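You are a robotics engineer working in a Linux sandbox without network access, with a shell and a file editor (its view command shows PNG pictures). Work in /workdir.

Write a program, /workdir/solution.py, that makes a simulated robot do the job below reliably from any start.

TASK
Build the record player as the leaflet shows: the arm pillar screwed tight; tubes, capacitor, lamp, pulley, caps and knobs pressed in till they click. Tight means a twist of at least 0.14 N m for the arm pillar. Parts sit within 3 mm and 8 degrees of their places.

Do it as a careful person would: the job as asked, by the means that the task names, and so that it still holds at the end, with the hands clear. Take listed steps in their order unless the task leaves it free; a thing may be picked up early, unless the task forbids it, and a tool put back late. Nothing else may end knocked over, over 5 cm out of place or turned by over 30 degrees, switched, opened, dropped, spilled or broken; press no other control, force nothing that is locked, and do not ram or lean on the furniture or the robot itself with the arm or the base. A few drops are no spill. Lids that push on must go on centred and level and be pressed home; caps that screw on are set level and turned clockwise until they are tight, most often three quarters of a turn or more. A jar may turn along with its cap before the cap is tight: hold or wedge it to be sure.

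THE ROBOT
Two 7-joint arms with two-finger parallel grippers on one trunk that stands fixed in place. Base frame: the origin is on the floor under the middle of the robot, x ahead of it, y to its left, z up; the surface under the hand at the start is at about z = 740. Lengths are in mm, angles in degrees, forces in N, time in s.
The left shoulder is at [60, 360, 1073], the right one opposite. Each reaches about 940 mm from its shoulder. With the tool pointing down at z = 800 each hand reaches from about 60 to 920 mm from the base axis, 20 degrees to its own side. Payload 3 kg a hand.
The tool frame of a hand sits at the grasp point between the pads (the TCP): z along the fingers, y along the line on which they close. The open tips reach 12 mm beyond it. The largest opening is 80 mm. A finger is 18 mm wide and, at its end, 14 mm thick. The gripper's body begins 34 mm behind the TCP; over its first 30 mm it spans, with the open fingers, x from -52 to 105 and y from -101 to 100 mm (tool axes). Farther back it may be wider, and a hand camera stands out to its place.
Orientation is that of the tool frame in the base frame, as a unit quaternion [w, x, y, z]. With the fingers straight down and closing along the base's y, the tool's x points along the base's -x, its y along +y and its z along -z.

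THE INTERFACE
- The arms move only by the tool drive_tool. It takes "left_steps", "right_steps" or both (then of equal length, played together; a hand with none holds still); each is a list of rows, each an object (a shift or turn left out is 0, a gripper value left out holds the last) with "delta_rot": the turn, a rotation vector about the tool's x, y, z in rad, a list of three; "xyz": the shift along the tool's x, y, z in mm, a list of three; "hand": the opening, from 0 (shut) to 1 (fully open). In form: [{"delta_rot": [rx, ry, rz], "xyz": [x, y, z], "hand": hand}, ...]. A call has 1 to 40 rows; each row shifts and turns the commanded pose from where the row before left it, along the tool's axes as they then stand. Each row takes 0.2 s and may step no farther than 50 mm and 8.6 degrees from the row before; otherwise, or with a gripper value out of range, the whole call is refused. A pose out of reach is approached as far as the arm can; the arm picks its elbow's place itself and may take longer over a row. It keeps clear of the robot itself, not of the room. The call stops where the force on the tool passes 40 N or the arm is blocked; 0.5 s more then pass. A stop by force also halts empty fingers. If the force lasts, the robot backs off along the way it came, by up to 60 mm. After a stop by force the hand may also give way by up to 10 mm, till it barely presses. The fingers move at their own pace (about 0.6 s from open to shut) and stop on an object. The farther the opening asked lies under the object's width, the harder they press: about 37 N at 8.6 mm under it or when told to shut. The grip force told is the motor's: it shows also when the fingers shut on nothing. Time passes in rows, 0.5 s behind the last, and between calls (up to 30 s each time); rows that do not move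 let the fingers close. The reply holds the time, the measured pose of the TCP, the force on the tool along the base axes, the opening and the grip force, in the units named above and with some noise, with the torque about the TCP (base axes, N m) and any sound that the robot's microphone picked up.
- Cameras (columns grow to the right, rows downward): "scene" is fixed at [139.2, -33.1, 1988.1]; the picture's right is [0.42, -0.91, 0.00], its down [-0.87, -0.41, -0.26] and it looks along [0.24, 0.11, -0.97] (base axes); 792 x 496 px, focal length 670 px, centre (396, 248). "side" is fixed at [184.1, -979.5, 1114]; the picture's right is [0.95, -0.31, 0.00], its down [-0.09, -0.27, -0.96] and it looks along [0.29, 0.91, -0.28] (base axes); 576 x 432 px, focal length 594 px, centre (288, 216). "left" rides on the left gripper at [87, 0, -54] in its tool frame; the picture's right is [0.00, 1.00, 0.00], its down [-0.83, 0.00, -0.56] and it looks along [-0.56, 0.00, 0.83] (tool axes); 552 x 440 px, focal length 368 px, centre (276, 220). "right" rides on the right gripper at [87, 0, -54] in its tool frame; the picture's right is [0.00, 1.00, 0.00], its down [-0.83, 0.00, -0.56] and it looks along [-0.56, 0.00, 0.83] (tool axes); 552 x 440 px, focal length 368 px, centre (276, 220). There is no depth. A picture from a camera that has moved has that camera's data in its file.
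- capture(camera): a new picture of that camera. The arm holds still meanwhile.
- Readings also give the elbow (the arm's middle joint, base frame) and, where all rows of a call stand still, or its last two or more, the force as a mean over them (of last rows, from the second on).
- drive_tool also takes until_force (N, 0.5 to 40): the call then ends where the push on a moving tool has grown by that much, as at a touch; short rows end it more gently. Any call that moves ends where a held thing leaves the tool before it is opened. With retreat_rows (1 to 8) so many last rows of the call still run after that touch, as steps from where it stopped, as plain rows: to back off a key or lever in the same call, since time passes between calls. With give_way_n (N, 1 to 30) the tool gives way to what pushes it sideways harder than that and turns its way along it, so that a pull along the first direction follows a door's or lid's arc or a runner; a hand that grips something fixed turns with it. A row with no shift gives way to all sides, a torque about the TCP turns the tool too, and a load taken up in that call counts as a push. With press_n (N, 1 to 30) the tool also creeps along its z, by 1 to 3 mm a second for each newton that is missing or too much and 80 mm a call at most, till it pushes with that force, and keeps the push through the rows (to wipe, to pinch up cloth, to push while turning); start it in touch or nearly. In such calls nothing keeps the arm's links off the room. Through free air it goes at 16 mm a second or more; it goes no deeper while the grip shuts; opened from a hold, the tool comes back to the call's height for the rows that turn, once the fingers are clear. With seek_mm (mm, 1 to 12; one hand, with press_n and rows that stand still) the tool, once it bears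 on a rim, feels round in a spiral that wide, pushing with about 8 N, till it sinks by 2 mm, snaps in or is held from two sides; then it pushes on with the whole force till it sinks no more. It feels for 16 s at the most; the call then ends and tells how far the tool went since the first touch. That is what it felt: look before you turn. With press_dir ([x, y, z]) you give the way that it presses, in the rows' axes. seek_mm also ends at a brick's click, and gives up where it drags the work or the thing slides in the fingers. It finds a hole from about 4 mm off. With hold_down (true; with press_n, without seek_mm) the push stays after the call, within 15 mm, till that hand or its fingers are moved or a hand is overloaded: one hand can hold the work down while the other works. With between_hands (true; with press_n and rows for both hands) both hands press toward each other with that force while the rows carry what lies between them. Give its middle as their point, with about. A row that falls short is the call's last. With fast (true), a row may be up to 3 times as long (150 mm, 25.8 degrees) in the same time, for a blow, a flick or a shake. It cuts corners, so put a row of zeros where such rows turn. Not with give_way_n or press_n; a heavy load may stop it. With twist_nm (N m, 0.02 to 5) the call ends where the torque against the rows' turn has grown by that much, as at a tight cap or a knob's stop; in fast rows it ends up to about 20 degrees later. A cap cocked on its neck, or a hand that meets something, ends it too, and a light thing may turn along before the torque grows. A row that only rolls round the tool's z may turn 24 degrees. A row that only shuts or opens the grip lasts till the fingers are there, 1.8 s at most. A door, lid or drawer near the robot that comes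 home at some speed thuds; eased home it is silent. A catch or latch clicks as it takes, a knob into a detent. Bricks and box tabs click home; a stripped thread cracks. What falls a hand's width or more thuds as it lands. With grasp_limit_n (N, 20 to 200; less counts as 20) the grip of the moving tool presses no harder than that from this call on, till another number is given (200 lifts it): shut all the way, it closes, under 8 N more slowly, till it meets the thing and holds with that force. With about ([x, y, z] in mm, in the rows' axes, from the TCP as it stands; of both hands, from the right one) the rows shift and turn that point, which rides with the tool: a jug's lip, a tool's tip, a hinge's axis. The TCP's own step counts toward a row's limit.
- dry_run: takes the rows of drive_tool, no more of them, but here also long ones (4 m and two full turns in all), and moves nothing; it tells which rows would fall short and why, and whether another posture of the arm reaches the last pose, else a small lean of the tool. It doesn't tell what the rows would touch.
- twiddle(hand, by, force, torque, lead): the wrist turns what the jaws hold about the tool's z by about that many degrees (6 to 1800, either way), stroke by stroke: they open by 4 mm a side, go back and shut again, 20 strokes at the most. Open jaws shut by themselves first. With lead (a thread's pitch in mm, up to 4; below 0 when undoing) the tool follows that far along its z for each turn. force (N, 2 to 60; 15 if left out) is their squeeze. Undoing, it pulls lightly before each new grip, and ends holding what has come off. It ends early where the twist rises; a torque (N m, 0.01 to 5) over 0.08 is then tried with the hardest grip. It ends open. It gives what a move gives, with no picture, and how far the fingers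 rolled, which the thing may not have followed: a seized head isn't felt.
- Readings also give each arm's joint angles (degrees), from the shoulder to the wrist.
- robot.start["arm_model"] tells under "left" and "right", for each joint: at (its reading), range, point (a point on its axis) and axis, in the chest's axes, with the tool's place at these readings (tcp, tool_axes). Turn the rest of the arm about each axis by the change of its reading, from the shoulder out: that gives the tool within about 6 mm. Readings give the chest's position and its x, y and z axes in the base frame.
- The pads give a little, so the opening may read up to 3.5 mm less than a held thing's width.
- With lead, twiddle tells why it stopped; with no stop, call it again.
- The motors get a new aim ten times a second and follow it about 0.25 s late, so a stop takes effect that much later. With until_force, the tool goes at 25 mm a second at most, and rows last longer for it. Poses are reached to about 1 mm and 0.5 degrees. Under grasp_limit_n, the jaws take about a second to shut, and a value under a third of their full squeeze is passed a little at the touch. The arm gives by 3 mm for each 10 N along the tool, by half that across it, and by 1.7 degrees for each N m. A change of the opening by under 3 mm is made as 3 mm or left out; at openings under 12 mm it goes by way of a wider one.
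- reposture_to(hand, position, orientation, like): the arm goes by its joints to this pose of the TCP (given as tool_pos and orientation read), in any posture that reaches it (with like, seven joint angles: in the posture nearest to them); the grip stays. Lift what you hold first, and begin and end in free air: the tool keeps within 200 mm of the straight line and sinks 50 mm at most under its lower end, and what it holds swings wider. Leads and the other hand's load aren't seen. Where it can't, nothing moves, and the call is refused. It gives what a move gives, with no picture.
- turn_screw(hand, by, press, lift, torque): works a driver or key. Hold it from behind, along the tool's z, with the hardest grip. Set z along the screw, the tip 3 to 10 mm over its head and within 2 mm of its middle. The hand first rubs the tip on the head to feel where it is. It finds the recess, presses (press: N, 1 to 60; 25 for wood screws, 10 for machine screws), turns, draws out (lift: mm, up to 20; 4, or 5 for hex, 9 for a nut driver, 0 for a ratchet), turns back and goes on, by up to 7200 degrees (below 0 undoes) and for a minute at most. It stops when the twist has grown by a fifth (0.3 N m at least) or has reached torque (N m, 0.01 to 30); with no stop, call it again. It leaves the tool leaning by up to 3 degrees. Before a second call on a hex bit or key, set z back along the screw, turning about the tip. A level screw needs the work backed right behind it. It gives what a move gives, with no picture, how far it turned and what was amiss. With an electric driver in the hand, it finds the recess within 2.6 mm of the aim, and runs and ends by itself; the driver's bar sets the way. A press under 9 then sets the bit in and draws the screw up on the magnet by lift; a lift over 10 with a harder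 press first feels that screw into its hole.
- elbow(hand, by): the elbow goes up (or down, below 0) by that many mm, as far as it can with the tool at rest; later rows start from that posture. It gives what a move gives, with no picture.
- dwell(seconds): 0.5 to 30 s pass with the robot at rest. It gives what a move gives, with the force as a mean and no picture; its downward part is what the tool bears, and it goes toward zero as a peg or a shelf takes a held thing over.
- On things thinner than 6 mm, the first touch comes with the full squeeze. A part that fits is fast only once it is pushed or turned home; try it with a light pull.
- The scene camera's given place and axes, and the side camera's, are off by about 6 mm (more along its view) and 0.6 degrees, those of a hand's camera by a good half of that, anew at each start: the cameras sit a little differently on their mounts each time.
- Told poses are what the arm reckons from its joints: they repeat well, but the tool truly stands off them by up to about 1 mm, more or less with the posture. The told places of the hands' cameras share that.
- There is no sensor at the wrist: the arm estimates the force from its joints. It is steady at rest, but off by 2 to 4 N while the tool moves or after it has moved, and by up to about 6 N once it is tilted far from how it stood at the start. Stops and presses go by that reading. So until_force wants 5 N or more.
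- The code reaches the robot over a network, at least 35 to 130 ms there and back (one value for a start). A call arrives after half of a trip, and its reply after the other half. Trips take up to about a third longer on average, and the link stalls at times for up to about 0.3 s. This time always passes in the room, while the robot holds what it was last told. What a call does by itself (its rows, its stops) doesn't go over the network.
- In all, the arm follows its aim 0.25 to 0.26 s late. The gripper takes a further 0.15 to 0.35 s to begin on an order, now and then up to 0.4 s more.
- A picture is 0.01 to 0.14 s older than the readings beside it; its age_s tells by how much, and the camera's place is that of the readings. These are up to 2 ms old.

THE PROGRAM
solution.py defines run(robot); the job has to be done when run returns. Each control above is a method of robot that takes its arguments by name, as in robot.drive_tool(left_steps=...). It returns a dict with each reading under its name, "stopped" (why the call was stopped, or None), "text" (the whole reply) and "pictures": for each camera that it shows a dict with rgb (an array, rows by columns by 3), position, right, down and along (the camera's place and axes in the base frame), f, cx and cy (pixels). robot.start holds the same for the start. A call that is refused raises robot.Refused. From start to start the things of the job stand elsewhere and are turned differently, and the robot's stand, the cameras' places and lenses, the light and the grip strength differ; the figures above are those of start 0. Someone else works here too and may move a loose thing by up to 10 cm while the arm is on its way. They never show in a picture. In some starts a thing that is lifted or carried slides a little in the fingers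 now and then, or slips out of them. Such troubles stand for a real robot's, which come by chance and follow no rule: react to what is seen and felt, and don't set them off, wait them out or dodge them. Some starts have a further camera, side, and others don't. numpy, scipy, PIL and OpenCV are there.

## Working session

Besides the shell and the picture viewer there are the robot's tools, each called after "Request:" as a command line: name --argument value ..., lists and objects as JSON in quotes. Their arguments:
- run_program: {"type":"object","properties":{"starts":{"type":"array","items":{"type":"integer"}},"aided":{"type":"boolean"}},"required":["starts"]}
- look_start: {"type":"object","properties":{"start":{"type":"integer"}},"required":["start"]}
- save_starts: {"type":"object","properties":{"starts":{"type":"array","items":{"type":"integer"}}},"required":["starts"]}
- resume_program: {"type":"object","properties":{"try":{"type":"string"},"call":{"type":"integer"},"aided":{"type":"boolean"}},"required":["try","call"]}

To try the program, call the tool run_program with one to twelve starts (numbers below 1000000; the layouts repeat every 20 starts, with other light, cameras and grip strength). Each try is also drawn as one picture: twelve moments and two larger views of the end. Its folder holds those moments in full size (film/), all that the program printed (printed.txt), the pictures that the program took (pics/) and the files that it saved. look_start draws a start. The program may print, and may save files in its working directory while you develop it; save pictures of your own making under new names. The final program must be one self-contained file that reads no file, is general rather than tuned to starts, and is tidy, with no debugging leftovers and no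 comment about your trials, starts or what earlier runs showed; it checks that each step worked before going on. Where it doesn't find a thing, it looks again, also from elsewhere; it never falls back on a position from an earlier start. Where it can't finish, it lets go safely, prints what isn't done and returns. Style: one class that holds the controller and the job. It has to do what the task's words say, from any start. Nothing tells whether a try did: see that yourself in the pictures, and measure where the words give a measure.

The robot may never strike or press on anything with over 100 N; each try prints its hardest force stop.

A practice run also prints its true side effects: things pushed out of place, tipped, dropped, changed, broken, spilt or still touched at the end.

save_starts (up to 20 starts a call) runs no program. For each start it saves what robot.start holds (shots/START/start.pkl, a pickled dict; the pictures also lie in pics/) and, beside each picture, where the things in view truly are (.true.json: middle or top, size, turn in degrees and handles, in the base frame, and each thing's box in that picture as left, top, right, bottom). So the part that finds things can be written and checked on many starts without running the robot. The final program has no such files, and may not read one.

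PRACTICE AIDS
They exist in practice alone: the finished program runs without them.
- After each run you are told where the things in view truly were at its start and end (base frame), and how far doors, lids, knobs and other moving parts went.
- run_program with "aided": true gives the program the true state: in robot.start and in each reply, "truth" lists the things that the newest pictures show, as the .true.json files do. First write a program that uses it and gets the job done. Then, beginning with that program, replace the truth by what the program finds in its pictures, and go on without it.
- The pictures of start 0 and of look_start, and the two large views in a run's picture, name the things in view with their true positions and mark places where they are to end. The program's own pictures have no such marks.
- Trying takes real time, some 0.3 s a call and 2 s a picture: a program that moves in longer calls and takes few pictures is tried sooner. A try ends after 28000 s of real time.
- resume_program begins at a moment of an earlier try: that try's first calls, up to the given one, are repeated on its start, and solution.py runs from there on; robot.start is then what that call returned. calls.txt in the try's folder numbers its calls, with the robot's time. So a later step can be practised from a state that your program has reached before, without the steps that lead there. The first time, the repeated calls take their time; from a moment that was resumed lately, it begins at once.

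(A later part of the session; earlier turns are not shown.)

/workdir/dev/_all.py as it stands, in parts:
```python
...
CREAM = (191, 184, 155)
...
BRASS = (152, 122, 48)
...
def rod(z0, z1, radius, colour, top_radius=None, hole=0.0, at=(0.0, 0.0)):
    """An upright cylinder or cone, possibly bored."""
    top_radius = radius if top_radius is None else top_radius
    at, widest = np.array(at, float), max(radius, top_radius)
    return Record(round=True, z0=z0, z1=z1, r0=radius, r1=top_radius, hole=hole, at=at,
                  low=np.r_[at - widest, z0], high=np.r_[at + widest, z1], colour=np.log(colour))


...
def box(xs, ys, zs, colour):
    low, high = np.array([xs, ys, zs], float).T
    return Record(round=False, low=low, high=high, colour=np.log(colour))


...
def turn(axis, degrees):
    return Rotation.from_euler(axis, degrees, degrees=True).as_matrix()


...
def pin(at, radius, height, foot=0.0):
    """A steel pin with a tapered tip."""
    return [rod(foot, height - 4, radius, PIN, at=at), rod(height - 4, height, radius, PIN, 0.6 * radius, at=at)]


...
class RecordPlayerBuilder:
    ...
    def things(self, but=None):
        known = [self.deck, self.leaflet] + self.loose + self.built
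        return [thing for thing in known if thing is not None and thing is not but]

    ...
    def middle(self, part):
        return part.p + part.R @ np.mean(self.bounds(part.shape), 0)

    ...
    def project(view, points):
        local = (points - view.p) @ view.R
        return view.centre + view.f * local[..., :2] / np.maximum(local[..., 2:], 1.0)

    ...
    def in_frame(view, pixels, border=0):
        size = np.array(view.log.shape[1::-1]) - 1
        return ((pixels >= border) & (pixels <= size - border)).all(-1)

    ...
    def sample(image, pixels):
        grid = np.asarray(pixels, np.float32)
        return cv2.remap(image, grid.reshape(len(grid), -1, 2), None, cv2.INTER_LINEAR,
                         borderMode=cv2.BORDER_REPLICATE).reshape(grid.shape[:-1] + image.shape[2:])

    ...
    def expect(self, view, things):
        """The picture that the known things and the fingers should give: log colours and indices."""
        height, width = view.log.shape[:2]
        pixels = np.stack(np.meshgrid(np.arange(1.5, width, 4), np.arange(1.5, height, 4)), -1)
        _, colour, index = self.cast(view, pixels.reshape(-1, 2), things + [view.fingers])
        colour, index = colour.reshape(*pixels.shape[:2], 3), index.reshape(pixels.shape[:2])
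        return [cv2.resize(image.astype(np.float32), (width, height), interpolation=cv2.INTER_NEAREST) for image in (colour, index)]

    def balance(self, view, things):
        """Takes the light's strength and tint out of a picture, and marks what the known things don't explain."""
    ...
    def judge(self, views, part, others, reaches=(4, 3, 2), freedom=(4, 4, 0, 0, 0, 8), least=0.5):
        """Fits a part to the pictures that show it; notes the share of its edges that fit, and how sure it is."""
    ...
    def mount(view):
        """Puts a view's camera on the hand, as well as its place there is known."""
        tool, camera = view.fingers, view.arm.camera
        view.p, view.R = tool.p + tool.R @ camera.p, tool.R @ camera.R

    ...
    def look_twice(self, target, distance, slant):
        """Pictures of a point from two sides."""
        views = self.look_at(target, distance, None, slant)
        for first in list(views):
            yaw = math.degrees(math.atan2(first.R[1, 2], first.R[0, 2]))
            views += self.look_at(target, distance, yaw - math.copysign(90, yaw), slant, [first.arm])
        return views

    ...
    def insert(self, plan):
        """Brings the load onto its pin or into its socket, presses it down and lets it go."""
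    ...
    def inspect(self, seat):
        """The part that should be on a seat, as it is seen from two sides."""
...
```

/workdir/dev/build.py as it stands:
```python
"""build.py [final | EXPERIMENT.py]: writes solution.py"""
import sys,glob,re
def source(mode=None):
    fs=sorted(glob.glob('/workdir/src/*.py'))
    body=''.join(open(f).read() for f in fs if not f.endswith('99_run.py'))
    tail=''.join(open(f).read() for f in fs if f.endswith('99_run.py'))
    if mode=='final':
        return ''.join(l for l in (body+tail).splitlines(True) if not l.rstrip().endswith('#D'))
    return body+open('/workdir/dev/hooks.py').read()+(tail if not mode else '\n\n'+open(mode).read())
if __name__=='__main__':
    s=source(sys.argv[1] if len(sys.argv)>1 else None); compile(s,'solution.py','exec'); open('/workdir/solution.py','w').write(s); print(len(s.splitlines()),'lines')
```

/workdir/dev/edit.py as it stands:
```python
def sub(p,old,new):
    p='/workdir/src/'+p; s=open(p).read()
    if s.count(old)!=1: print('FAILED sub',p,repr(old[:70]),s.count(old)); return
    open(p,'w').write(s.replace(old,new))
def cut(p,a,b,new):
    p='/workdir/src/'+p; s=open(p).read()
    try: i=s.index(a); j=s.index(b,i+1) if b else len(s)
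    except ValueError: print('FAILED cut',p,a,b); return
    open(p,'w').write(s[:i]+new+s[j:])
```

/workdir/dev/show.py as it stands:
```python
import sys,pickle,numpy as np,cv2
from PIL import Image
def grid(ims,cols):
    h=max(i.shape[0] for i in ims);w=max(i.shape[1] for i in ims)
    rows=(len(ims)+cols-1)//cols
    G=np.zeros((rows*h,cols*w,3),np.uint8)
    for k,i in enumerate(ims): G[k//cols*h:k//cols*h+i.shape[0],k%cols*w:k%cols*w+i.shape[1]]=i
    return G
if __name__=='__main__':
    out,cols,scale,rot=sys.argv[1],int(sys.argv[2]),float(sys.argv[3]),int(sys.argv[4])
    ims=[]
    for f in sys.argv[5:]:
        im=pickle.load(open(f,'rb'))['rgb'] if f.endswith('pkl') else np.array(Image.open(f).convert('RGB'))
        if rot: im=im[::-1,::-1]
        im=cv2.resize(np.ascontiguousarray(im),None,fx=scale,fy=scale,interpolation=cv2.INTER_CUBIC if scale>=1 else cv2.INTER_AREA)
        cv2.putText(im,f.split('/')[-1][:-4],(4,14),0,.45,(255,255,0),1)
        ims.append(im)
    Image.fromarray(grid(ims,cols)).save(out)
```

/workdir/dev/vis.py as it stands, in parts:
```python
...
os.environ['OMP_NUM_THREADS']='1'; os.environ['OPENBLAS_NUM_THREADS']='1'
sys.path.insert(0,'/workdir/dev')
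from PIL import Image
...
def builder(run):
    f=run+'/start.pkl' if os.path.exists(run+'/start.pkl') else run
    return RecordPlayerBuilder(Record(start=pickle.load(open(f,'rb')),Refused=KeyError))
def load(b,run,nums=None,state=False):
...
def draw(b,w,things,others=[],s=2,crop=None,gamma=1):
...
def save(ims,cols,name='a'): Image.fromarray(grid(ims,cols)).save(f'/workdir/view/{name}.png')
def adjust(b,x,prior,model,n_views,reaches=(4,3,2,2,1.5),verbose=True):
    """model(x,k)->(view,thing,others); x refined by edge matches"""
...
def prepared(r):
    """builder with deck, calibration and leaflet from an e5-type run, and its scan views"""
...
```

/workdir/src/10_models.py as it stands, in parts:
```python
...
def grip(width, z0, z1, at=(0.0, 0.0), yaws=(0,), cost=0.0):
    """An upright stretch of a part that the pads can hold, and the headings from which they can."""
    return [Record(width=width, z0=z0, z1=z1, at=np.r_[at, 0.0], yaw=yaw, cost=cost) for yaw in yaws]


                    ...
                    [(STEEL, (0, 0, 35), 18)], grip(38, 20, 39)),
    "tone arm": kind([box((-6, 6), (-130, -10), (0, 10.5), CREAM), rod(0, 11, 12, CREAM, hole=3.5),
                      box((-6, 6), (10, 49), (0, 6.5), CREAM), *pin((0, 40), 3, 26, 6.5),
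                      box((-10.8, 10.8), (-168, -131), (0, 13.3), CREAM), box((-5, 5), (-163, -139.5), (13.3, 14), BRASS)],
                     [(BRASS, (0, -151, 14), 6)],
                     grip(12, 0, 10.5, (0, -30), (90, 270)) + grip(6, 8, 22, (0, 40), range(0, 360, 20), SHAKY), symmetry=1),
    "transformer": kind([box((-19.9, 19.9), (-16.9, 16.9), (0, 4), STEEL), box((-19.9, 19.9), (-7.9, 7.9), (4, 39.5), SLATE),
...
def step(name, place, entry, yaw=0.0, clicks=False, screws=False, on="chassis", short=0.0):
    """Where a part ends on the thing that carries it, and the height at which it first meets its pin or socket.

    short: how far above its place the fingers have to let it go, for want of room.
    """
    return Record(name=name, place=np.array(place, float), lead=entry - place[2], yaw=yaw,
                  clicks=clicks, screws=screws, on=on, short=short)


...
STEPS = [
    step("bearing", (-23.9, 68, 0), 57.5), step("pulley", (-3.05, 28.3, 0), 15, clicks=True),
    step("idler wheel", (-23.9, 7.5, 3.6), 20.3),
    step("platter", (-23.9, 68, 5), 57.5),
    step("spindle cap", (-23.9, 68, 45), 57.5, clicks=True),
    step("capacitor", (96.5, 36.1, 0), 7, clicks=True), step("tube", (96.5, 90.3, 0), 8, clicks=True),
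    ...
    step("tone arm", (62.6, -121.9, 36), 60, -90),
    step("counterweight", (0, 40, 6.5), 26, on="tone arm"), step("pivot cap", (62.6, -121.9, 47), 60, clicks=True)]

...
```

View /workdir/view/a.png

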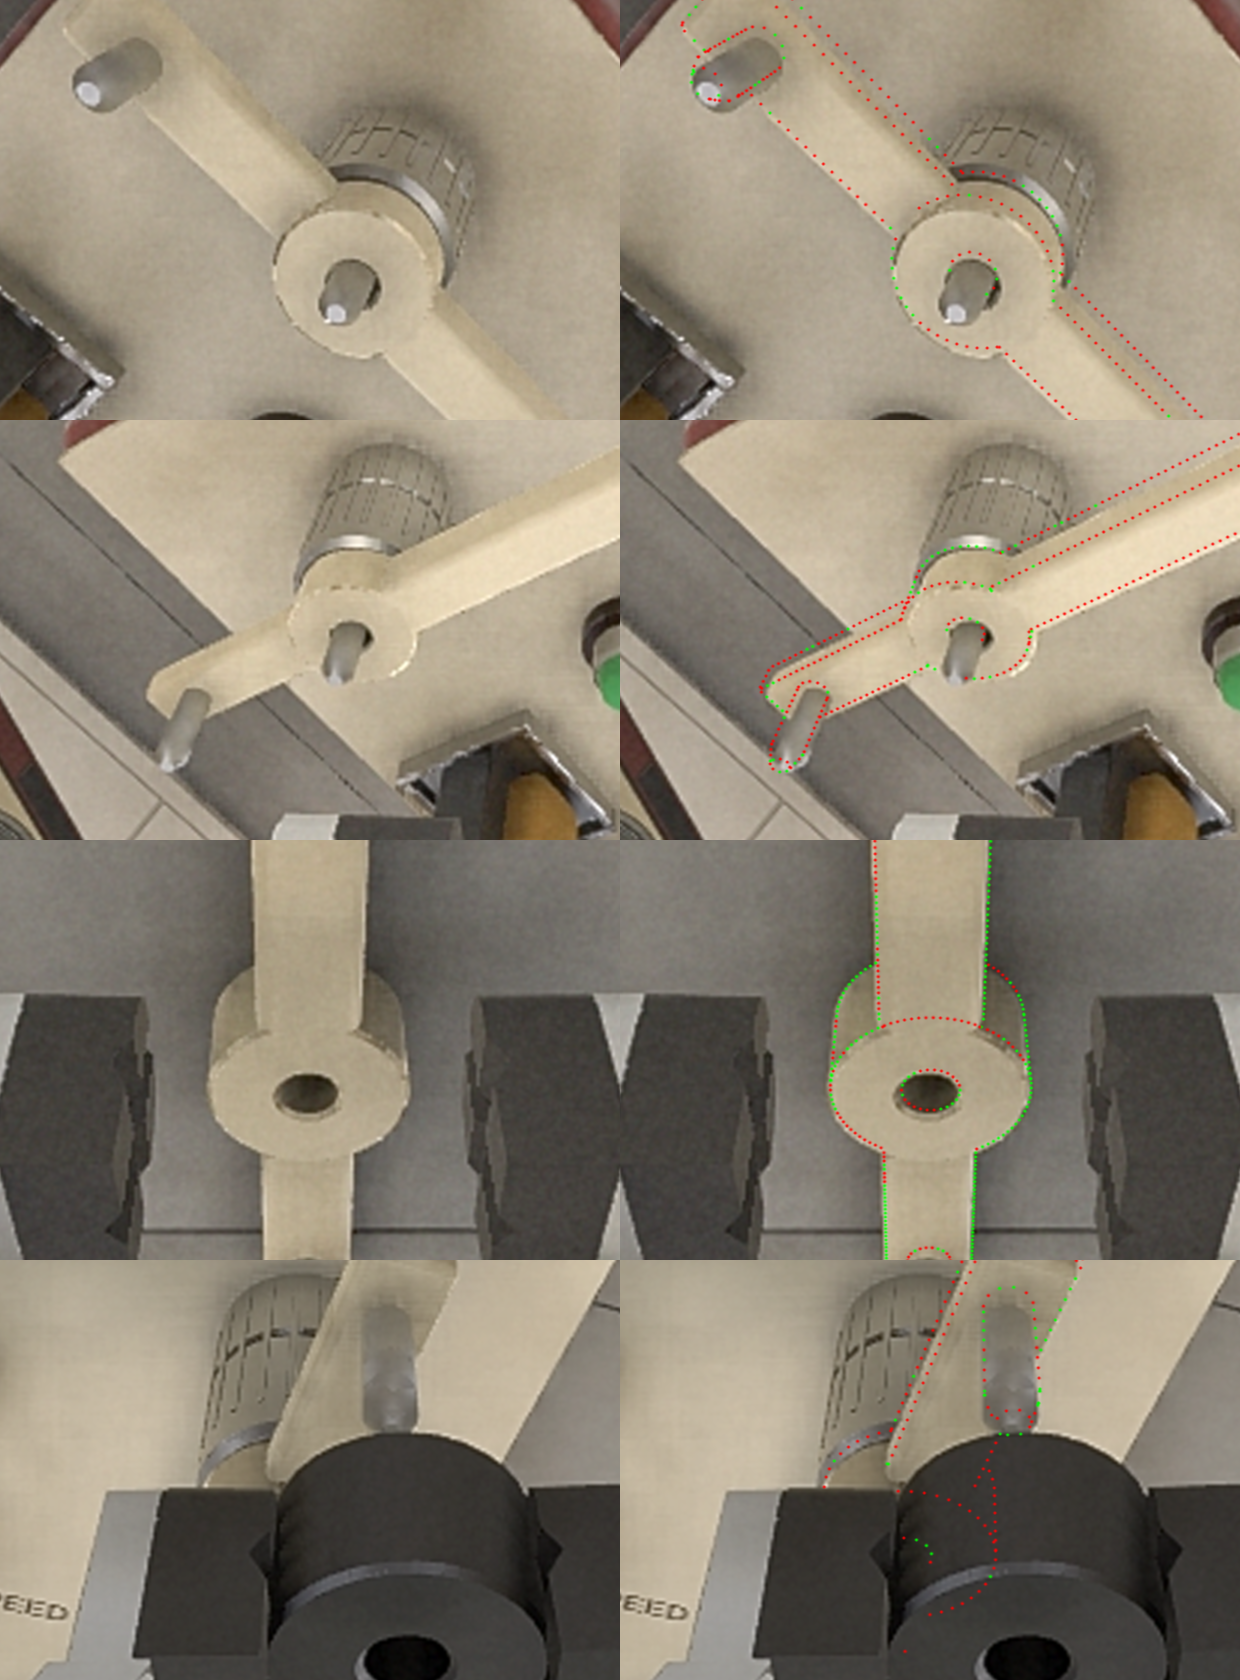

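```bash
cd /workdir && cat > dev/t.py <<'E'
from vis import *
V=[]
for r in ('runs/020_start4','runs/020_start0','runs/020_start2'):
    b=builder(r)
    for f in sorted(glob.glob(r+'/shot_*.pkl')):
        n=int(os.path.basename(f).split('_')[1]); tag=os.path.basename(f)
        if not ('look_twice' in tag or 'recheck' in tag) : continue
        d=pickle.load(open(f,'rb'))
        T=[t for t in d['things'] if t['name']=='tone arm']
        if not T or d['built']>16 or d['built']<15: continue
        w=load(b,r,[n],True)[0]; t=[t for t in b.loose if t.name=='tone arm'][0]
        if np.linalg.norm(w.p-b.middle(t))<260 and b.in_frame(w,b.project(w,t.p+t.R@[0,30,5]),10):
            V.append((b,w,t,[x for x in b.things() if x is not t]+[w.fingers])); print(r,tag,t.p)
names='bw bz0 bz1 hr hz tw tz0 tz1 tl py pr pz hw hy0 hy1 hz1'.split()
x0=[6,0,10.5,12,11,6,0,7.5,49,40,3,26,10.8,-168,-131,13.3]
def shape(x):
    bw,bz0,bz1,hr,hz,tw,tz0,tz1,tl,py,pr,pz,hw,hy0,hy1,hz1=x[:16]
    return [box((-bw,bw),(-130,-10),(bz0,bz1),CREAM),rod(0,hz,hr,CREAM,hole=3.7),box((-tw,tw),(10,tl),(tz0,tz1),CREAM),*pin((0,py),pr,pz,tz1),
            box((-hw,hw),(hy0,hy1),(0,hz1),CREAM),box((-5,5),(-163,-139.5),(hz1,hz1+.7),BRASS)]
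def model(x,k):
    b,w,t,o=V[k]; e=x[16+3*k:19+3*k]
    return w,Record(shape=shape(x),p=t.p+[e[0],e[1],0],R=turn('z',e[2])@t.R),o
x,sd=adjust(b,x0+[0]*3*len(V),[1.5]*16+[1,1,.7]*len(V),model,len(V))
for n,a,s in zip(names,x,sd): print(n,round(a,2),round(s,2))
print(x[16:].reshape(-1,3))
ims=[]
for k in range(len(V)):
    w,t,o=model(x,k); ims.append(cv2.getRectSubPix(draw(b,w,[t],o[:-1],s=2,gamma=.8),(500,400),tuple(map(float,np.round(2*b.project(w,t.p+t.R@[0,5,5]))))))
save(ims[:9],3)
E
python dev/t.py
```

```text
runs/020_start4 shot_155_recheck_pick.pkl [ 627.04 -271.86  740.  ]
runs/020_start4 shot_156_recheck_pick.pkl [ 627.08 -271.57  740.  ]
runs/020_start4 shot_160_look_at_look_twice.pkl [687.23 -71.95 838.  ]
runs/020_start4 shot_161_look_at_look_twice.pkl [687.23 -71.95 838.  ]
runs/020_start4 shot_174_recheck_pick.pkl [687.23 -71.95 838.  ]
runs/020_start4 shot_175_recheck_pick.pkl [687.23 -71.95 838.  ]
runs/020_start4 shot_186_recheck_pick.pkl [687.23 -71.95 838.  ]
runs/020_start4 shot_187_recheck_pick.pkl [687.23 -71.95 838.  ]
runs/020_start0 shot_163_recheck_pick.pkl [ 633.66 -213.56  740.3 ]
runs/020_start0 shot_164_recheck_pick.pkl [ 634.26 -214.05  740.3 ]
runs/020_start0 shot_168_look_at_look_twice.pkl [538.02 -21.53 838.3 ]
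runs/020_start0 shot_169_look_at_look_twice.pkl [538.02 -21.53 838.3 ]
runs/020_start0 shot_182_recheck_pick.pkl [538.02 -21.53 838.3 ]
runs/020_start0 shot_183_recheck_pick.pkl [538.02 -21.53 838.3 ]
runs/020_start0 shot_194_recheck_pick.pkl [538.02 -21.53 838.3 ]
runs/020_start0 shot_195_recheck_pick.pkl [538.02 -21.53 838.3 ]
runs/020_start0 shot_206_recheck_pick.pkl [538.02 -21.53 838.3 ]
runs/020_start0 shot_207_recheck_pick.pkl [538.02 -21.53 838.3 ]
runs/020_start0 shot_218_recheck_pick.pkl [538.02 -21.53 838.3 ]
runs/020_start0 shot_219_recheck_pick.pkl [538.02 -21.53 838.3 ]
runs/020_start0 shot_230_recheck_pick.pkl [538.02 -21.53 838.3 ]
runs/020_start0 shot_231_recheck_pick.pkl [538.02 -21.53 838.3 ]
runs/020_start0 shot_242_recheck_pick.pkl [538.02 -21.53 838.3 ]
runs/020_start0 shot_243_recheck_pick.pkl [538.02 -21.53 838.3 ]
runs/020_start0 shot_254_recheck_pick.pkl [538.02 -21.53 838.3 ]
runs/020_start0 shot_255_recheck_pick.pkl [538.02 -21.53 838.3 ]
runs/020_start0 shot_266_recheck_pick.pkl [538.02 -21.53 838.3 ]
runs/020_start0 shot_267_recheck_pick.pkl [538.02 -21.53 838.3 ]
runs/020_start0 shot_278_recheck_pick.pkl [538.02 -21.53 838.3 ]
runs/020_start0 shot_279_recheck_pick.pkl [538.02 -21.53 838.3 ]
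runs/020_start0 shot_290_recheck_pick.pkl [538.02 -21.53 838.3 ]
runs/020_start0 shot_291_recheck_pick.pkl [538.02 -21.53 838.3 ]
runs/020_start0 shot_302_recheck_pick.pkl [538.02 -21.53 838.3 ]
runs/020_start0 shot_303_recheck_pick.pkl [538.02 -21.53 838.3 ]
runs/020_start0 shot_314_recheck_pick.pkl [538.02 -21.53 838.3 ]
runs/020_start0 shot_315_recheck_pick.pkl [538.02 -21.53 838.3 ]
runs/020_start0 shot_326_recheck_pick.pkl [538.02 -21.53 838.3 ]
runs/020_start0 shot_327_recheck_pick.pkl [538.02 -21.53 838.3 ]
runs/020_start2 shot_139_look_at_look_twice.pkl [ 602.27 -137.67  739.88]
runs/020_start2 shot_140_recheck_pick.pkl [ 602.27 -137.67  739.88]
runs/020_start2 shot_141_recheck_pick.pkl [ 601.77 -138.35  739.88]
runs/020_start2 shot_142_recheck_pick.pkl [ 474.62 -399.58  739.88]
runs/020_start2 shot_143_recheck_pick.pkl [ 474.62 -400.39  739.88]
runs/020_start2 shot_147_look_at_look_twice.pkl [637.42 -21.99 837.88]
runs/020_start2 shot_148_look_at_look_twice.pkl [637.42 -21.99 837.88]
runs/020_start2 shot_161_recheck_pick.pkl [637.42 -21.99 837.88]
runs/020_start2 shot_162_recheck_pick.pkl [637.42 -21.99 837.88]
runs/020_start2 shot_173_recheck_pick.pkl [637.42 -21.99 837.88]
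runs/020_start2 shot_174_recheck_pick.pkl [637.42 -21.99 837.88]
runs/020_start2 shot_185_recheck_pick.pkl [637.42 -21.99 837.88]
runs/020_start2 shot_186_recheck_pick.pkl [637.42 -21.99 837.88]
n 17692 rms 0.23868629047806378 inl 0.6852249604340945
bw 6.03 0.01
bz0 1.73 0.17
bz1 11.08 0.11
hr 12.06 0.02
hz 11.15 0.11
tw 6.07 0.02
tz0 1.8 0.22
tz1 6.57 0.15
tl 50.29 0.08
py 40.06 0.06
pr 3.04 0.01
pz 26.41 0.12
hw 9.38 0.08
hy0 -166.66 0.1
hy1 -132.46 0.16
hz1 13.87 0.13
[[-0.09  0.29  0.06]
 [ 0.42 -0.28 -0.02]
 [-0.96  0.92 -0.19]
 [-1.54  0.93 -0.31]
 [-1.02  0.35  0.65]
 [-0.68  0.28  1.16]
 [-1.16  0.22  0.46]
 [-1.03 -0.06  0.57]
 [ 0.47 -0.48  0.03]
 [-0.04  0.12  0.01]
 [-0.52 -0.54  0.2 ]
 [-0.76 -0.32  0.22]
 [-0.99 -0.57  0.46]
 [-0.94 -0.55  0.31]
 [-0.56 -0.45  0.67]
 [-0.29 -0.34  0.69]
 [-0.73 -0.88  0.29]
 [-0.98 -0.67  0.16]
 [-0.67 -0.58  0.66]
 [-0.98 -0.17  0.18]
 [-1.05 -0.63  0.26]
 [-0.73 -0.99  0.69]
 [-1.05 -0.92 -0.51]
 [-0.62 -0.7  -0.63]
 [-0.47 -0.38  0.09]
 [ 0.19 -0.53  0.92]
 [-0.51 -0.98  0.76]
 [-0.74 -0.79  0.39]
 [-0.49 -0.33 -0.08]
 [-0.71 -0.35  0.  ]
 [-1.28 -0.56  0.32]
 [-1.01 -0.77  0.38]
 [-1.07 -0.97  0.11]
 [-1.13 -0.83 -0.7 ]
 [-0.72 -1.15  0.18]
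 [-1.01 -0.51  0.14]
 [-1.18 -1.04 -0.05]
 [-1.19 -1.16 -0.04]
 [ 0.36 -0.26  0.12]
 [-0.55 -0.5  -0.03]
 [-0.16  0.24 -0.07]
 [-0.04 -0.8   0.18]
 [ 0.06  0.11  0.  ]
 [ 0.37  0.26  0.33]
 [ 0.01  0.38  0.25]
 [-0.03 -0.36 -0.36]
 [-0.24 -0.03 -0.5 ]
 [-0.21 -0.11  0.44]
 [-0.1  -0.06  0.3 ]
 [-0.4   0.11 -0.85]
 [-0.31 -0.05 -0.81]]
```

```bash
cd /workdir && sed -n 64,70p runs/020_start1/log.txt | cut -c1-150; cat > dev/t.py <<'E'
from vis import *
ims=[]
for r,n in (('runs/020_start1',55),('runs/020_start0',55),('runs/020_start0',136),('runs/020_start0',137)):
    b=builder(r); w=load(b,r,[n],True)[0]
    t=[t for t in b.loose if t.name==('platter' if n<100 else 'arm pillar')][0]; o=b.things(but=t)
    b.balance(w,o)
    s=b.judge([w],copy(t),o,least=.15); print(s.sure,s.terms)
    ims+=[draw(b,w,[t],o,s=1), np.clip(np.exp(w.plain)-8,0,255).astype('u1')]
save(ims,2)
E
python dev/t.py
```

```text
[53 293 426s] inspect idler wheel 0.45 0.93 h 0.75 aside 0.31 askew 3.05 [44.6 44.5 20.8 13.  13.   8.8  5.9]
[53 293 426s] PLAN platter left 0.82 pitch 5.0 [ 0.  0. 32.] 38 [8. 8.] seat
[54 298 436s] recheck platter 0.84 0.93 [ 0.1 -0.3  0. ] -0.0 1
[55 301 443s] recheck platter 0.09 0.51 [ 1.9 -1.5  0. ] -0.0 1
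[55 301 443s] TROUBLE platter the platter isn't where it was
[57 308 452s] found platter [696.2 292.2 740.5] [0. 0. 1.] 0.9
[57 308 452s] stock 2 missing []
0.08155036210111846 (0.49958700398972067, np.float64(0.22671672457581546), np.float64(0.11752924985561662), 1)
0.12222532388044491 (0.18864288812811925, np.float64(0.5089421314723664), np.float64(0.824846461130575), 1)
0.2871881123578361 (0.506843215905967, np.float64(0.3547844093954785), np.float64(0.904942771883024), 1)
0.23636220495758536 (0.4160893050006339, np.float64(0.3588559644354772), np.float64(0.8992134424175476), 1)
```

View /workdir/view/a.png

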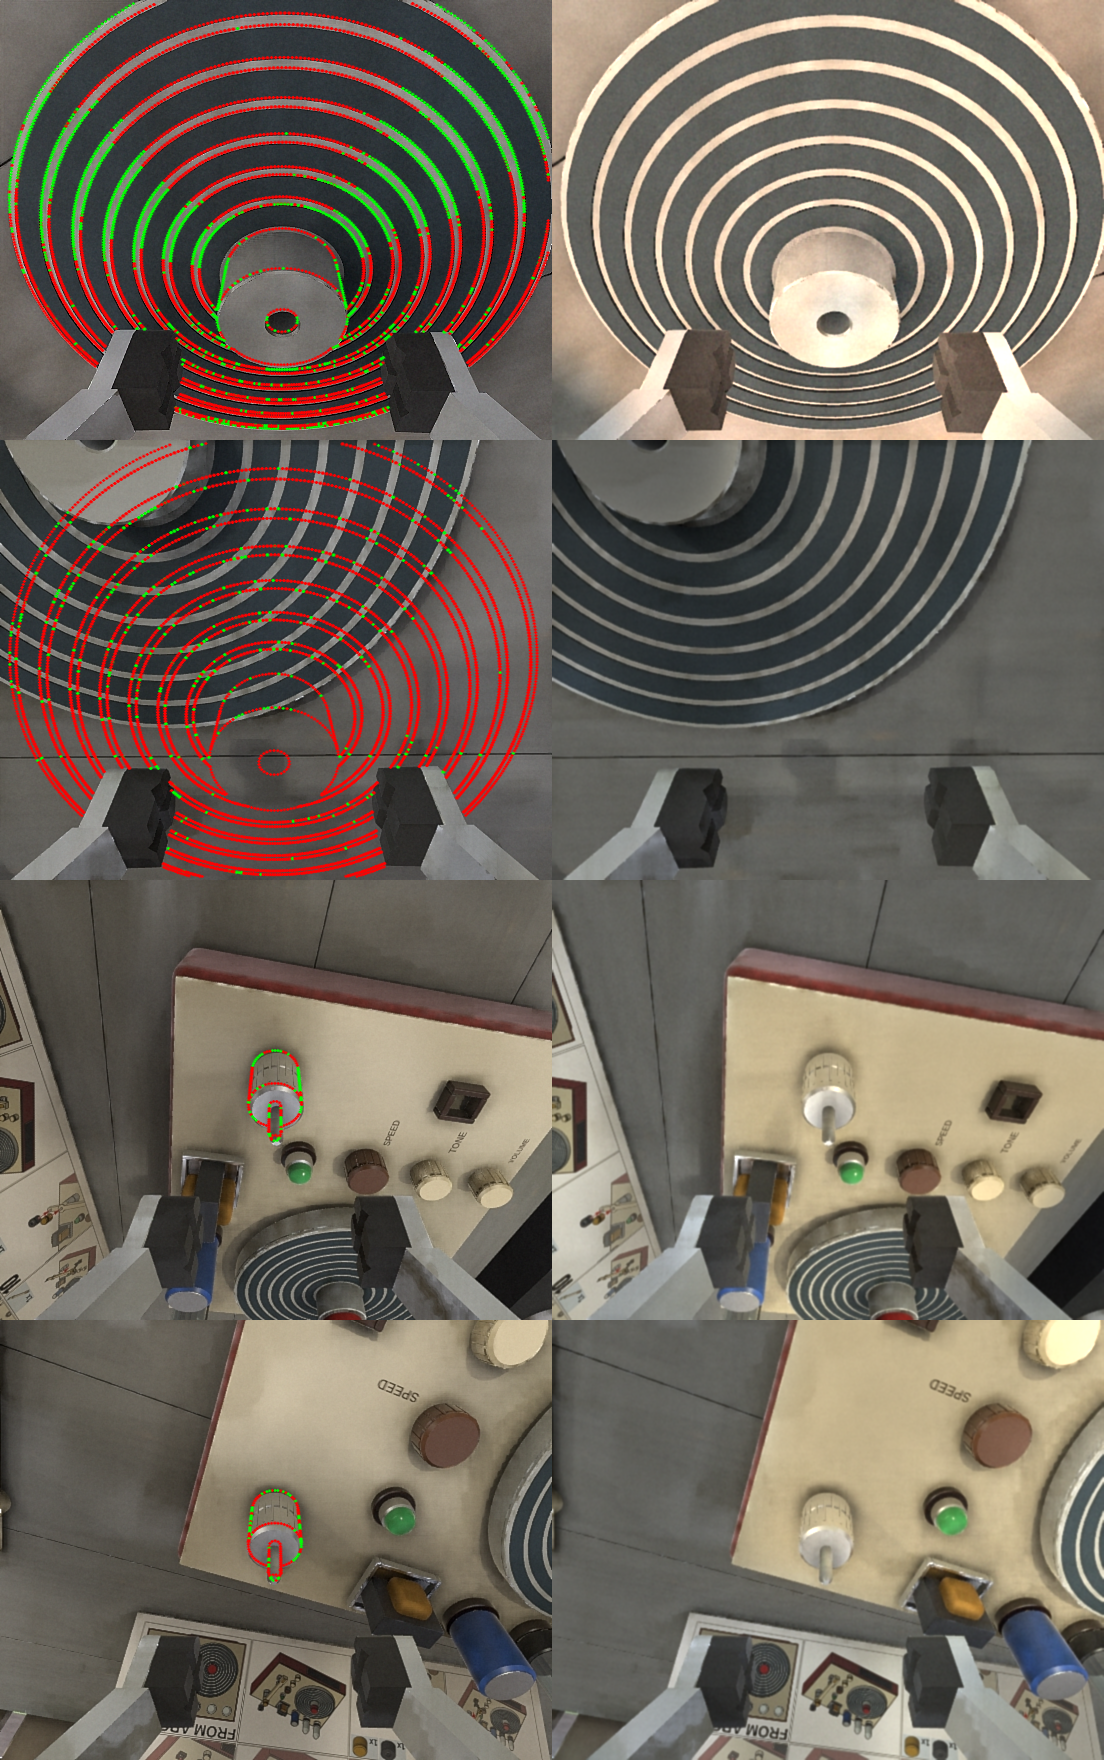

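```bash
cd /workdir && python - <<'E'
import sys; sys.path.insert(0,'/workdir/dev')
from edit import *
sub('10_models.py','''box((-6, 6), (-130, -10), (0, 10.5), CREAM), rod(0, 11, 12, CREAM, hole=3.5),
                      box((-6, 6), (10, 49), (0, 6.5), CREAM), *pin((0, 40), 3, 26, 6.5),
                      box((-10.8, 10.8), (-168, -131), (0, 13.3), CREAM), box((-5, 5), (-163, -139.5), (13.3, 14), BRASS)],''',
'''box((-6, 6), (-132, -10), (1.7, 11), CREAM), rod(0, 11.1, 12, CREAM, hole=3.7),
                      box((-6, 6), (10, 50), (1.8, 7), CREAM), *pin((0, 40), 3, 26.2, 7),
                      box((-10, 10), (-167.3, -132), (0, 13.6), CREAM), box((-5, 5), (-163, -139.5), (13.6, 14.3), BRASS)],''')
sub('10_models.py','grip(12, 0, 10.5, (0, -30), (90, 270))','grip(12, 1.7, 11, (0, -30), (90, 270))')
sub('10_models.py','step("counterweight", (0, 40, 6.5), 26, on="tone arm")','step("counterweight", (0, 40, 8.5), 26, on="tone arm", short=1.0)')
sub('10_models.py','(62.6, -121.9, 47), 60','(62.6, -121.9, 48.3), 60')
sub('10_models.py','for want of room.','for want of room or of a firm base.')
E
cat > dev/inspecttest.py <<'E'
from vis import *
S={}
for r in sys.argv[1:]:
    b=builder(r); b.log=lambda *a: None
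    F=sorted(glob.glob(r+'/shot_*look_twice.pkl')); N=[int(os.path.basename(f).split('_')[1]) for f in F]
    done=set()
    for n in N:
        if n+1 not in N or n in done: continue
        done.add(n+1)
        W=load(b,r,[n,n+1],True); k=W[0].d['built']
        if k in done and k>15: continue
        if k>15: done.add(k)
        parts=b.loose; b.loose=parts[:len(parts)-k]; b.built=[]
        for st in STEPS[:k]: b.built.append(b.seat(st))
        b.look_twice=lambda *a: [copy(w) for w in W]
        for j,st in enumerate(STEPS):
            if st.clicks and st.name!='lamp' or st.on!='chassis' and k<16 or j<k-1 and st.name in('bearing','idler wheel'): continue
            seat=b.built[j] if j<k else b.seat(st)
            if not all(b.in_frame(w,b.project(w,b.middle(seat)),60) and np.linalg.norm(w.p-b.middle(seat))<260 for w in W): continue
            if j>k and st.name in('bearing','idler wheel'): continue
            s=b.inspect(seat)
            if not s.share: continue
            S.setdefault((st.name,j<k),[]).append((s.sure,s.share,s.height,s.aside,s.askew,n,int(r.split('start')[1])))
for key in sorted(S):
    v=np.array(S[key]); print(key,len(v),'sure',np.percentile(v[:,0],[0,50,100]),'share',np.percentile(v[:,1],[0,50,100]),*(['h',np.percentile(v[:,2],[0,50,100]),'aside',v[:,3].max().round(1),'askew',v[:,4].max().round(1),'worst',v[v[:,1].argmin(),5:]] if key[1] else []))
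E
time python dev/inspecttest.py runs/020_start0 runs/020_start2 runs/020_start4 runs/020_start1
```

```text
('arm pillar', False) 4 sure [0.04 0.07 0.09] share [0.11 0.15 0.26]
('arm pillar', True) 13 sure [0.17 0.3  0.46] share [0.54 0.69 0.88] h [-1.23  1.04  4.43] aside 1.1 askew 2.3 worst [136.   0.]
('arm rest', True) 6 sure [0.18 0.21 0.26] share [0.72 0.73 0.81] h [0.47 0.64 0.85] aside 0.7 askew 1.6 worst [168.   0.]
('bearing', True) 4 sure [0.58 0.68 0.71] share [0.86 0.92 0.96] h [0.33 0.67 0.87] aside 0.6 askew 0.9 worst [40.  0.]
('counterweight', False) 3 sure [0.06 0.08 0.09] share [0.22 0.25 0.25]
('counterweight', True) 3 sure [0.43 0.55 0.62] share [0.67 0.82 0.83] h [0.39 0.59 0.99] aside 1.3 askew 1.2 worst [175.   0.]
('idler wheel', True) 4 sure [0.44 0.44 0.45] share [0.88 0.91 0.93] h [0.71 0.74 0.97] aside 0.4 askew 3.1 worst [52.  0.]
('lamp', False) 4 sure [0.02 0.03 0.04] share [0.22 0.29 0.35]
('lamp', True) 11 sure [0.44 0.46 0.52] share [0.82 0.9  0.94] h [0.18 0.65 1.66] aside 0.5 askew 1.0 worst [154.   0.]
('platter', False) 8 sure [0.03 0.04 0.05] share [0.13 0.16 0.2 ]
('platter', True) 4 sure [0.38 0.51 0.53] share [0.94 0.95 0.95] h [0.15 0.41 0.46] aside 0.8 askew 0.4 worst [61.  4.]
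('tone arm', False) 14 sure [0.15 0.18 0.28] share [0.19 0.26 0.37]
('tone arm', True) 4 sure [0.43 0.51 0.52] share [0.59 0.66 0.68] h [0.54 0.77 0.92] aside 1.3 askew 1.6 worst [168.   0.]
('transformer', False) 3 sure [0.09 0.1  0.12] share [0.31 0.34 0.42]
('transformer', True) 4 sure [0.46 0.52 0.55] share [0.73 0.8  0.85] h [-0.11  0.23  0.26] aside 0.9 askew 1.7 worst [114.   0.]
real	3m1.072s
user	3m0.390s
sys	0m0.913s
```

```bash
cd /workdir && grep -n "\.log\b\|\.smooth\|\.slopes" src/*.py | grep -v "self.log(\|np.log\|math.log" | cut -c1-170; cat dev/plantest.py; cat dev/findtest.py | head -40; cat dev/build.py
```

```text
src/20_vision.py:78:        size = np.array(view.log.shape[1::-1]) - 1
src/20_vision.py:153:        mean = self.sample(view.smooth, edges.pixels)[:, None]
src/30_find.py:9:            light, warm = view.log.mean(2), view.log[..., 0] - view.log[..., 2]
src/30_find.py:61:        height, width = view.log.shape[:2]
src/30_find.py:72:        gain = cv2.GaussianBlur(view.log, (0, 0), 0.8) - expected
src/30_find.py:78:            local = local + cv2.resize(small[..., :3] / (small[..., 3:] + 0.01), view.log.shape[1::-1])
src/30_find.py:80:        light = view.log.mean(2)
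src/30_find.py:126:                gradient = sum(self.sample(view.slopes[k], spots) * edges.normals[:, None, k:k + 1] for k in (0, 1))
src/45_look.py:22:        view.slopes = [cv2.Sobel(cv2.GaussianBlur(rgb, (0, 0), 0.8), -1, *order, scale=0.25) / view.smooth
src/45_look.py:130:        view.smooth = np.mean([view.smooth for view in views], 0)
src/60_handle.py:78:        (dx, dy), (nx, ny) = [self.sample(slope, pixels) for slope in view.slopes], edges.normals.T[:, :, None, None]
from vis import *
def world(s):
    r=(glob.glob(f'runs/009_start{s}')+glob.glob(f'runs/010_start{s}'))[0]; b,W=prepared(r); b.loose=pickle.load(open(r+'/loose.pkl','rb'))
    for p in b.loose: p.shape=KINDS[p.name].shape
    b.surroundings=[Record(shape=SURROUNDINGS,p=b.deck.p,R=b.deck.R)]; b.log=lambda *a:None
    for a in b.arms: a.q=a.rest
    return b
say=lambda pl:'%s %s %.0f c%.1f h%.0f e%.0f w%.0f g%s'%(pl.ends[0].name,pl.arm.side[0],np.degrees(np.arctan2(pl.R[2,0],-pl.R[2,2])),pl.cost,pl.p[2],pl.p[0],pl.width,'/'.join('%g'%round(g) for g in pl.gaps))
def upto(b,name):
    for st in STEPS:
        if st.name==name: return st
        b.forget([p for p in b.loose if p.name==st.name][0]); b.built.append(b.seat(st))
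def play(b,st,out):
    for k in range(5):
        try: pl=b.choose(st)
        except Trouble as e: out.append('NONE '+str(e)); b.built.append(b.seat(st)); return
        b.forget(pl.ends[0])
        if pl.ends[-1].step:
            if pl.cost>6 and st.name!='lamp' : out.append(say(pl))
            b.built.append(b.seat(st)); return
        out.append('RELAY '+say(pl)); r=pl.ends[-1]; b.loose.append(Record(name=r.name,shape=r.shape,p=r.p,R=pl.ways[-1]))
    out.append('LOOP '+st.name)
if __name__=='__main__':
  for s in sys.argv[1:]:
    s,*only=s.split(':'); b=world(s); out=[]; t0=time.time()
    for st in [upto(b,only[0])] if only else STEPS: play(b,st,out)
    print(s,round(time.time()-t0),'s:','; '.join(out),flush=True)
from vis import *
for s in sys.argv[1:]:
    t0=time.time(); r=(glob.glob(f'runs/009_start{s}')+glob.glob(f'runs/010_start{s}'))[0]; b,W=prepared(r); T=pickle.load(open('dev/truths.pkl','rb'))[int(s)%20].values()
    for w in W: b.balance(w,b.things())
    known=b.things(); C=[]
    for n in KINDS: C+=b.candidates(W,n,[b.usual_pose(n)],known)
    C.sort(key=lambda p:-p.sure); want={n:2 if n in('tube','control knob') else 1 for n in KINDS}; out=[]; nxt={}
    for p in C:
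        if b.overlap(p,b.things()): continue
        if want[p.name]:
            b.loose.append(p); want[p.name]-=1
            tr=[t for t in T if TN.get(t['name'],t['name'])==p.name]
            lo,hi=b.bounds(p.shape); ctr=p.p+p.R@((lo+hi)/2)
            p.e=min([np.linalg.norm(ctr[:2]-t['centre'][:2]) for t in tr] or [-1])
        else: nxt.setdefault(p.name,p)
    for p in b.loose:
        n=nxt.get(p.name); rival=max([q.sure for q in C if q.name!=p.name and b.overlap(q,[p])]+[0]); flip=max([q.sure for q in C if q.name==p.name and b.overlap(q,[p]) and np.trace(q.R.T@p.R)<0 and (KINDS[p.name].lies or p.name=='tone arm')]+[0])
        if p.sure<.5 or (p.e>2 and 'knob' not in p.name) or (n and n.sure>p.sure-.2) or rival>p.sure-.15 or flip>p.sure-.15:
            out.append('%s %.2f(%s e%.0f next %.2f rival %.2f flip %.2f)'%(p.name,p.sure,np.array(p.terms),p.e,n.sure if n else 0,rival,flip))
    print(s,round(time.time()-t0),'s',[n for n in want if want[n]],'\n   '+'\n   '.join(out),flush=True)
    pickle.dump(b.loose,open(r+'/loose.pkl','wb'))
    save([draw(b,w,b.things(),s=1) for w in W],4,f'f{s}')
"""build.py [final | EXPERIMENT.py]: writes solution.py"""
import sys,glob,re
def source(mode=None):
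    fs=sorted(glob.glob('/workdir/src/*.py'))
    body=''.join(open(f).read() for f in fs if not f.endswith('99_run.py'))
    tail=''.join(open(f).read() for f in fs if f.endswith('99_run.py'))
    if mode=='final':
        return ''.join(l for l in (body+tail).splitlines(True) if not l.rstrip().endswith('#D'))
    return body+open('/workdir/dev/hooks.py').read()+(tail if not mode else '\n\n'+open(mode).read())
if __name__=='__main__':
    s=source(sys.argv[1] if len(sys.argv)>1 else None); compile(s,'solution.py','exec'); open('/workdir/solution.py','w').write(s); print(len(s.splitlines()),'lines')
```

```bash
cd /workdir && cat > dev/t.py <<'E'
from vis import *
ims=[]
for s in (0,2,4,7,10,13):
    r=(glob.glob(f'runs/009_start{s}')+glob.glob(f'runs/010_start{s}'))[0]; b,W=prepared(r); W+=load(b,r,range(1,9))
    g=np.stack(np.meshgrid(np.arange(560,-441,-2.5),np.arange(850,-851,-2.5),[-62],indexing='ij'),-1)[:,:,0]+b.deck.p
    tot=np.zeros(g.shape); cnt=np.zeros(g.shape[:2])
    for w in W:
        b.mount(w); px=b.project(w,g); bare=(b.expect(w,[])[1]<0).astype(np.float32)
        ok=b.in_frame(w,px)&(b.sample(bare,px)>.99)&(((g-w.p)@w.R)[...,2]>50)
        wt=ok/np.linalg.norm((g-w.p)[...,:2],axis=-1).clip(60)**4
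        tot+=wt[...,None]*b.sample(w.rgb,px); cnt+=wt
    im=(tot/np.maximum(cnt,1e-30)[...,None]).clip(0,255).astype('u1').copy()
    for x in range(-400,501,100): cv2.putText(im,str(x),(0,int((560-x)/2.5)+4),0,.35,(255,255,0)); im[int((560-x)/2.5),30::8]=(255,255,0)
    for y in (-700,700): im[::4,int((850-y)/2.5)]=(0,255,255)
    ims.append(im); print(s,b.deck.p)
save(ims,2)
E
python dev/t.py
```

```text
0 [475.22 100.2  802.28]
2 [575.1   99.92 801.86]
4 [624.75  50.18 801.89]
7 [474.68   0.25 802.07]
10 [674.45 -50.13 802.33]
13 [625.1    0.18 802.75]
```

View /workdir/view/a.png

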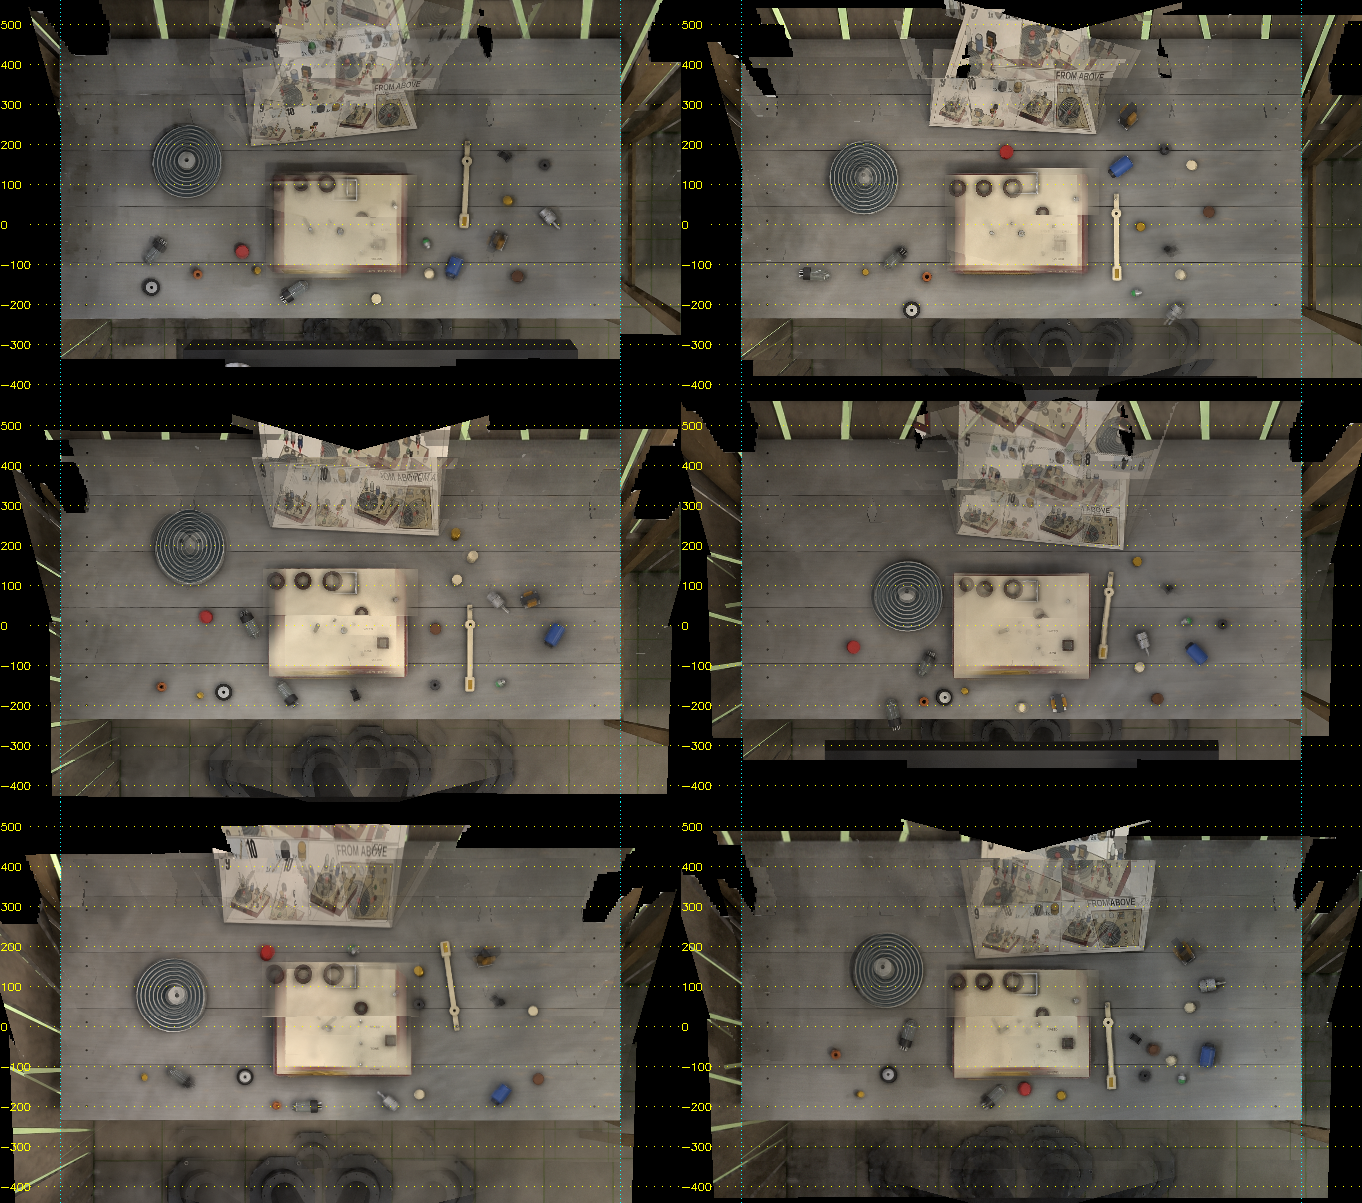

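```bash
cd /workdir && cat > dev/t.py <<'E'
from vis import *
out=[]
for r in ('runs/020_start4','runs/020_start1'):
    C=[l.split() for l in open(r+'/calls.txt') if l[0].isdigit()]
    cap=[i for i,c in enumerate(C) if c[-1]=='capture']; D=[pickle.load(open(f,'rb')) for f in sorted(glob.glob(r+'/shot_*.pkl'))]
    D=[(d['q'],d['tool'][0],d['cam']) for d in D]
    for k in range(1,min(len(cap),len(D))):
        if cap[k]-cap[k-1]==3 and C[cap[k]-2][-1]=='reposture_to' and D[k][2]==D[k-1][2]:
            out.append((np.degrees(np.abs(D[k][0]-D[k-1][0]).max()),np.linalg.norm(D[k][1]-D[k-1][1]),float(C[cap[k]-2][1])-float(C[cap[k]-3][1])))
out=np.array(sorted(out)); print(out[::3])
E
python dev/t.py; awk '/reposture/{d=$2-p; print int(d*5)/5} {p=$2}' runs/020_start4/calls.txt | sort -n | uniq -c | head -8
```

```text
[[  0.     0.    30.8 ]
 [  0.     0.14  30.8 ]
 [ 13.7  180.4    2.  ]
 [ 16.9  149.58   1.3 ]
 [ 19.5  184.23   2.2 ]
 [ 22.1  183.96   4.  ]
 [ 24.1   89.9    1.5 ]
 [ 24.6   88.23   1.4 ]
 [ 24.9  180.41   1.5 ]
 [ 25.   147.29   1.5 ]
 [ 25.3  146.3    1.7 ]
 [ 26.2  224.85   1.8 ]
 [ 27.4  224.67   1.8 ]
 [ 29.7  225.06   1.8 ]
 [ 29.9  182.77   1.9 ]
 [ 30.7  169.8    1.9 ]
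 [ 31.1  169.8    1.7 ]
 [ 31.6  340.35   1.7 ]
 [ 31.8  169.8    1.8 ]
 [ 31.8  170.1    1.8 ]
 [ 32.   130.98   1.8 ]
 [ 32.4  169.9    1.8 ]
 [ 32.5  170.5    1.9 ]
 [ 32.8  340.45   1.7 ]
 [ 34.2  129.45   1.9 ]
 [ 35.1  180.3    2.6 ]
 [ 36.5  224.52   1.9 ]
 [ 37.9  214.98   2.  ]
 [ 38.5  166.03   3.8 ]
 [ 39.   156.05   2.  ]
 [ 39.5  169.6    2.  ]
 [ 39.8  170.2    2.1 ]
 [ 40.1  299.46  31.9 ]
 [ 40.4  169.9    2.1 ]
 [ 41.   227.13   2.  ]
 [ 41.2  226.8    2.  ]
 [ 41.3  226.77   2.1 ]
 [ 45.   155.69   2.1 ]
 [ 45.1  170.1    2.2 ]
 [ 45.4  170.3    2.2 ]
 [ 46.2  170.1    2.2 ]
 [ 46.7  170.1    2.2 ]
 [ 47.6  157.6    2.3 ]
 [ 48.   157.89   2.2 ]
 [ 49.3  166.63   4.  ]
 [ 53.9  112.66   2.2 ]
 [ 54.2  112.83   2.2 ]
 [ 54.6  112.77   2.2 ]
 [ 54.6  113.19   2.2 ]
 [ 54.8  112.72   2.2 ]
 [ 59.   166.73   3.8 ]
 [ 63.8    4.1    2.4 ]
 [ 67.7  278.81   2.8 ]]
      1 0.6
      3 0.8
     16 1
      6 1.2
     16 1.4
     53 1.6
     71 1.8
     99 2
```

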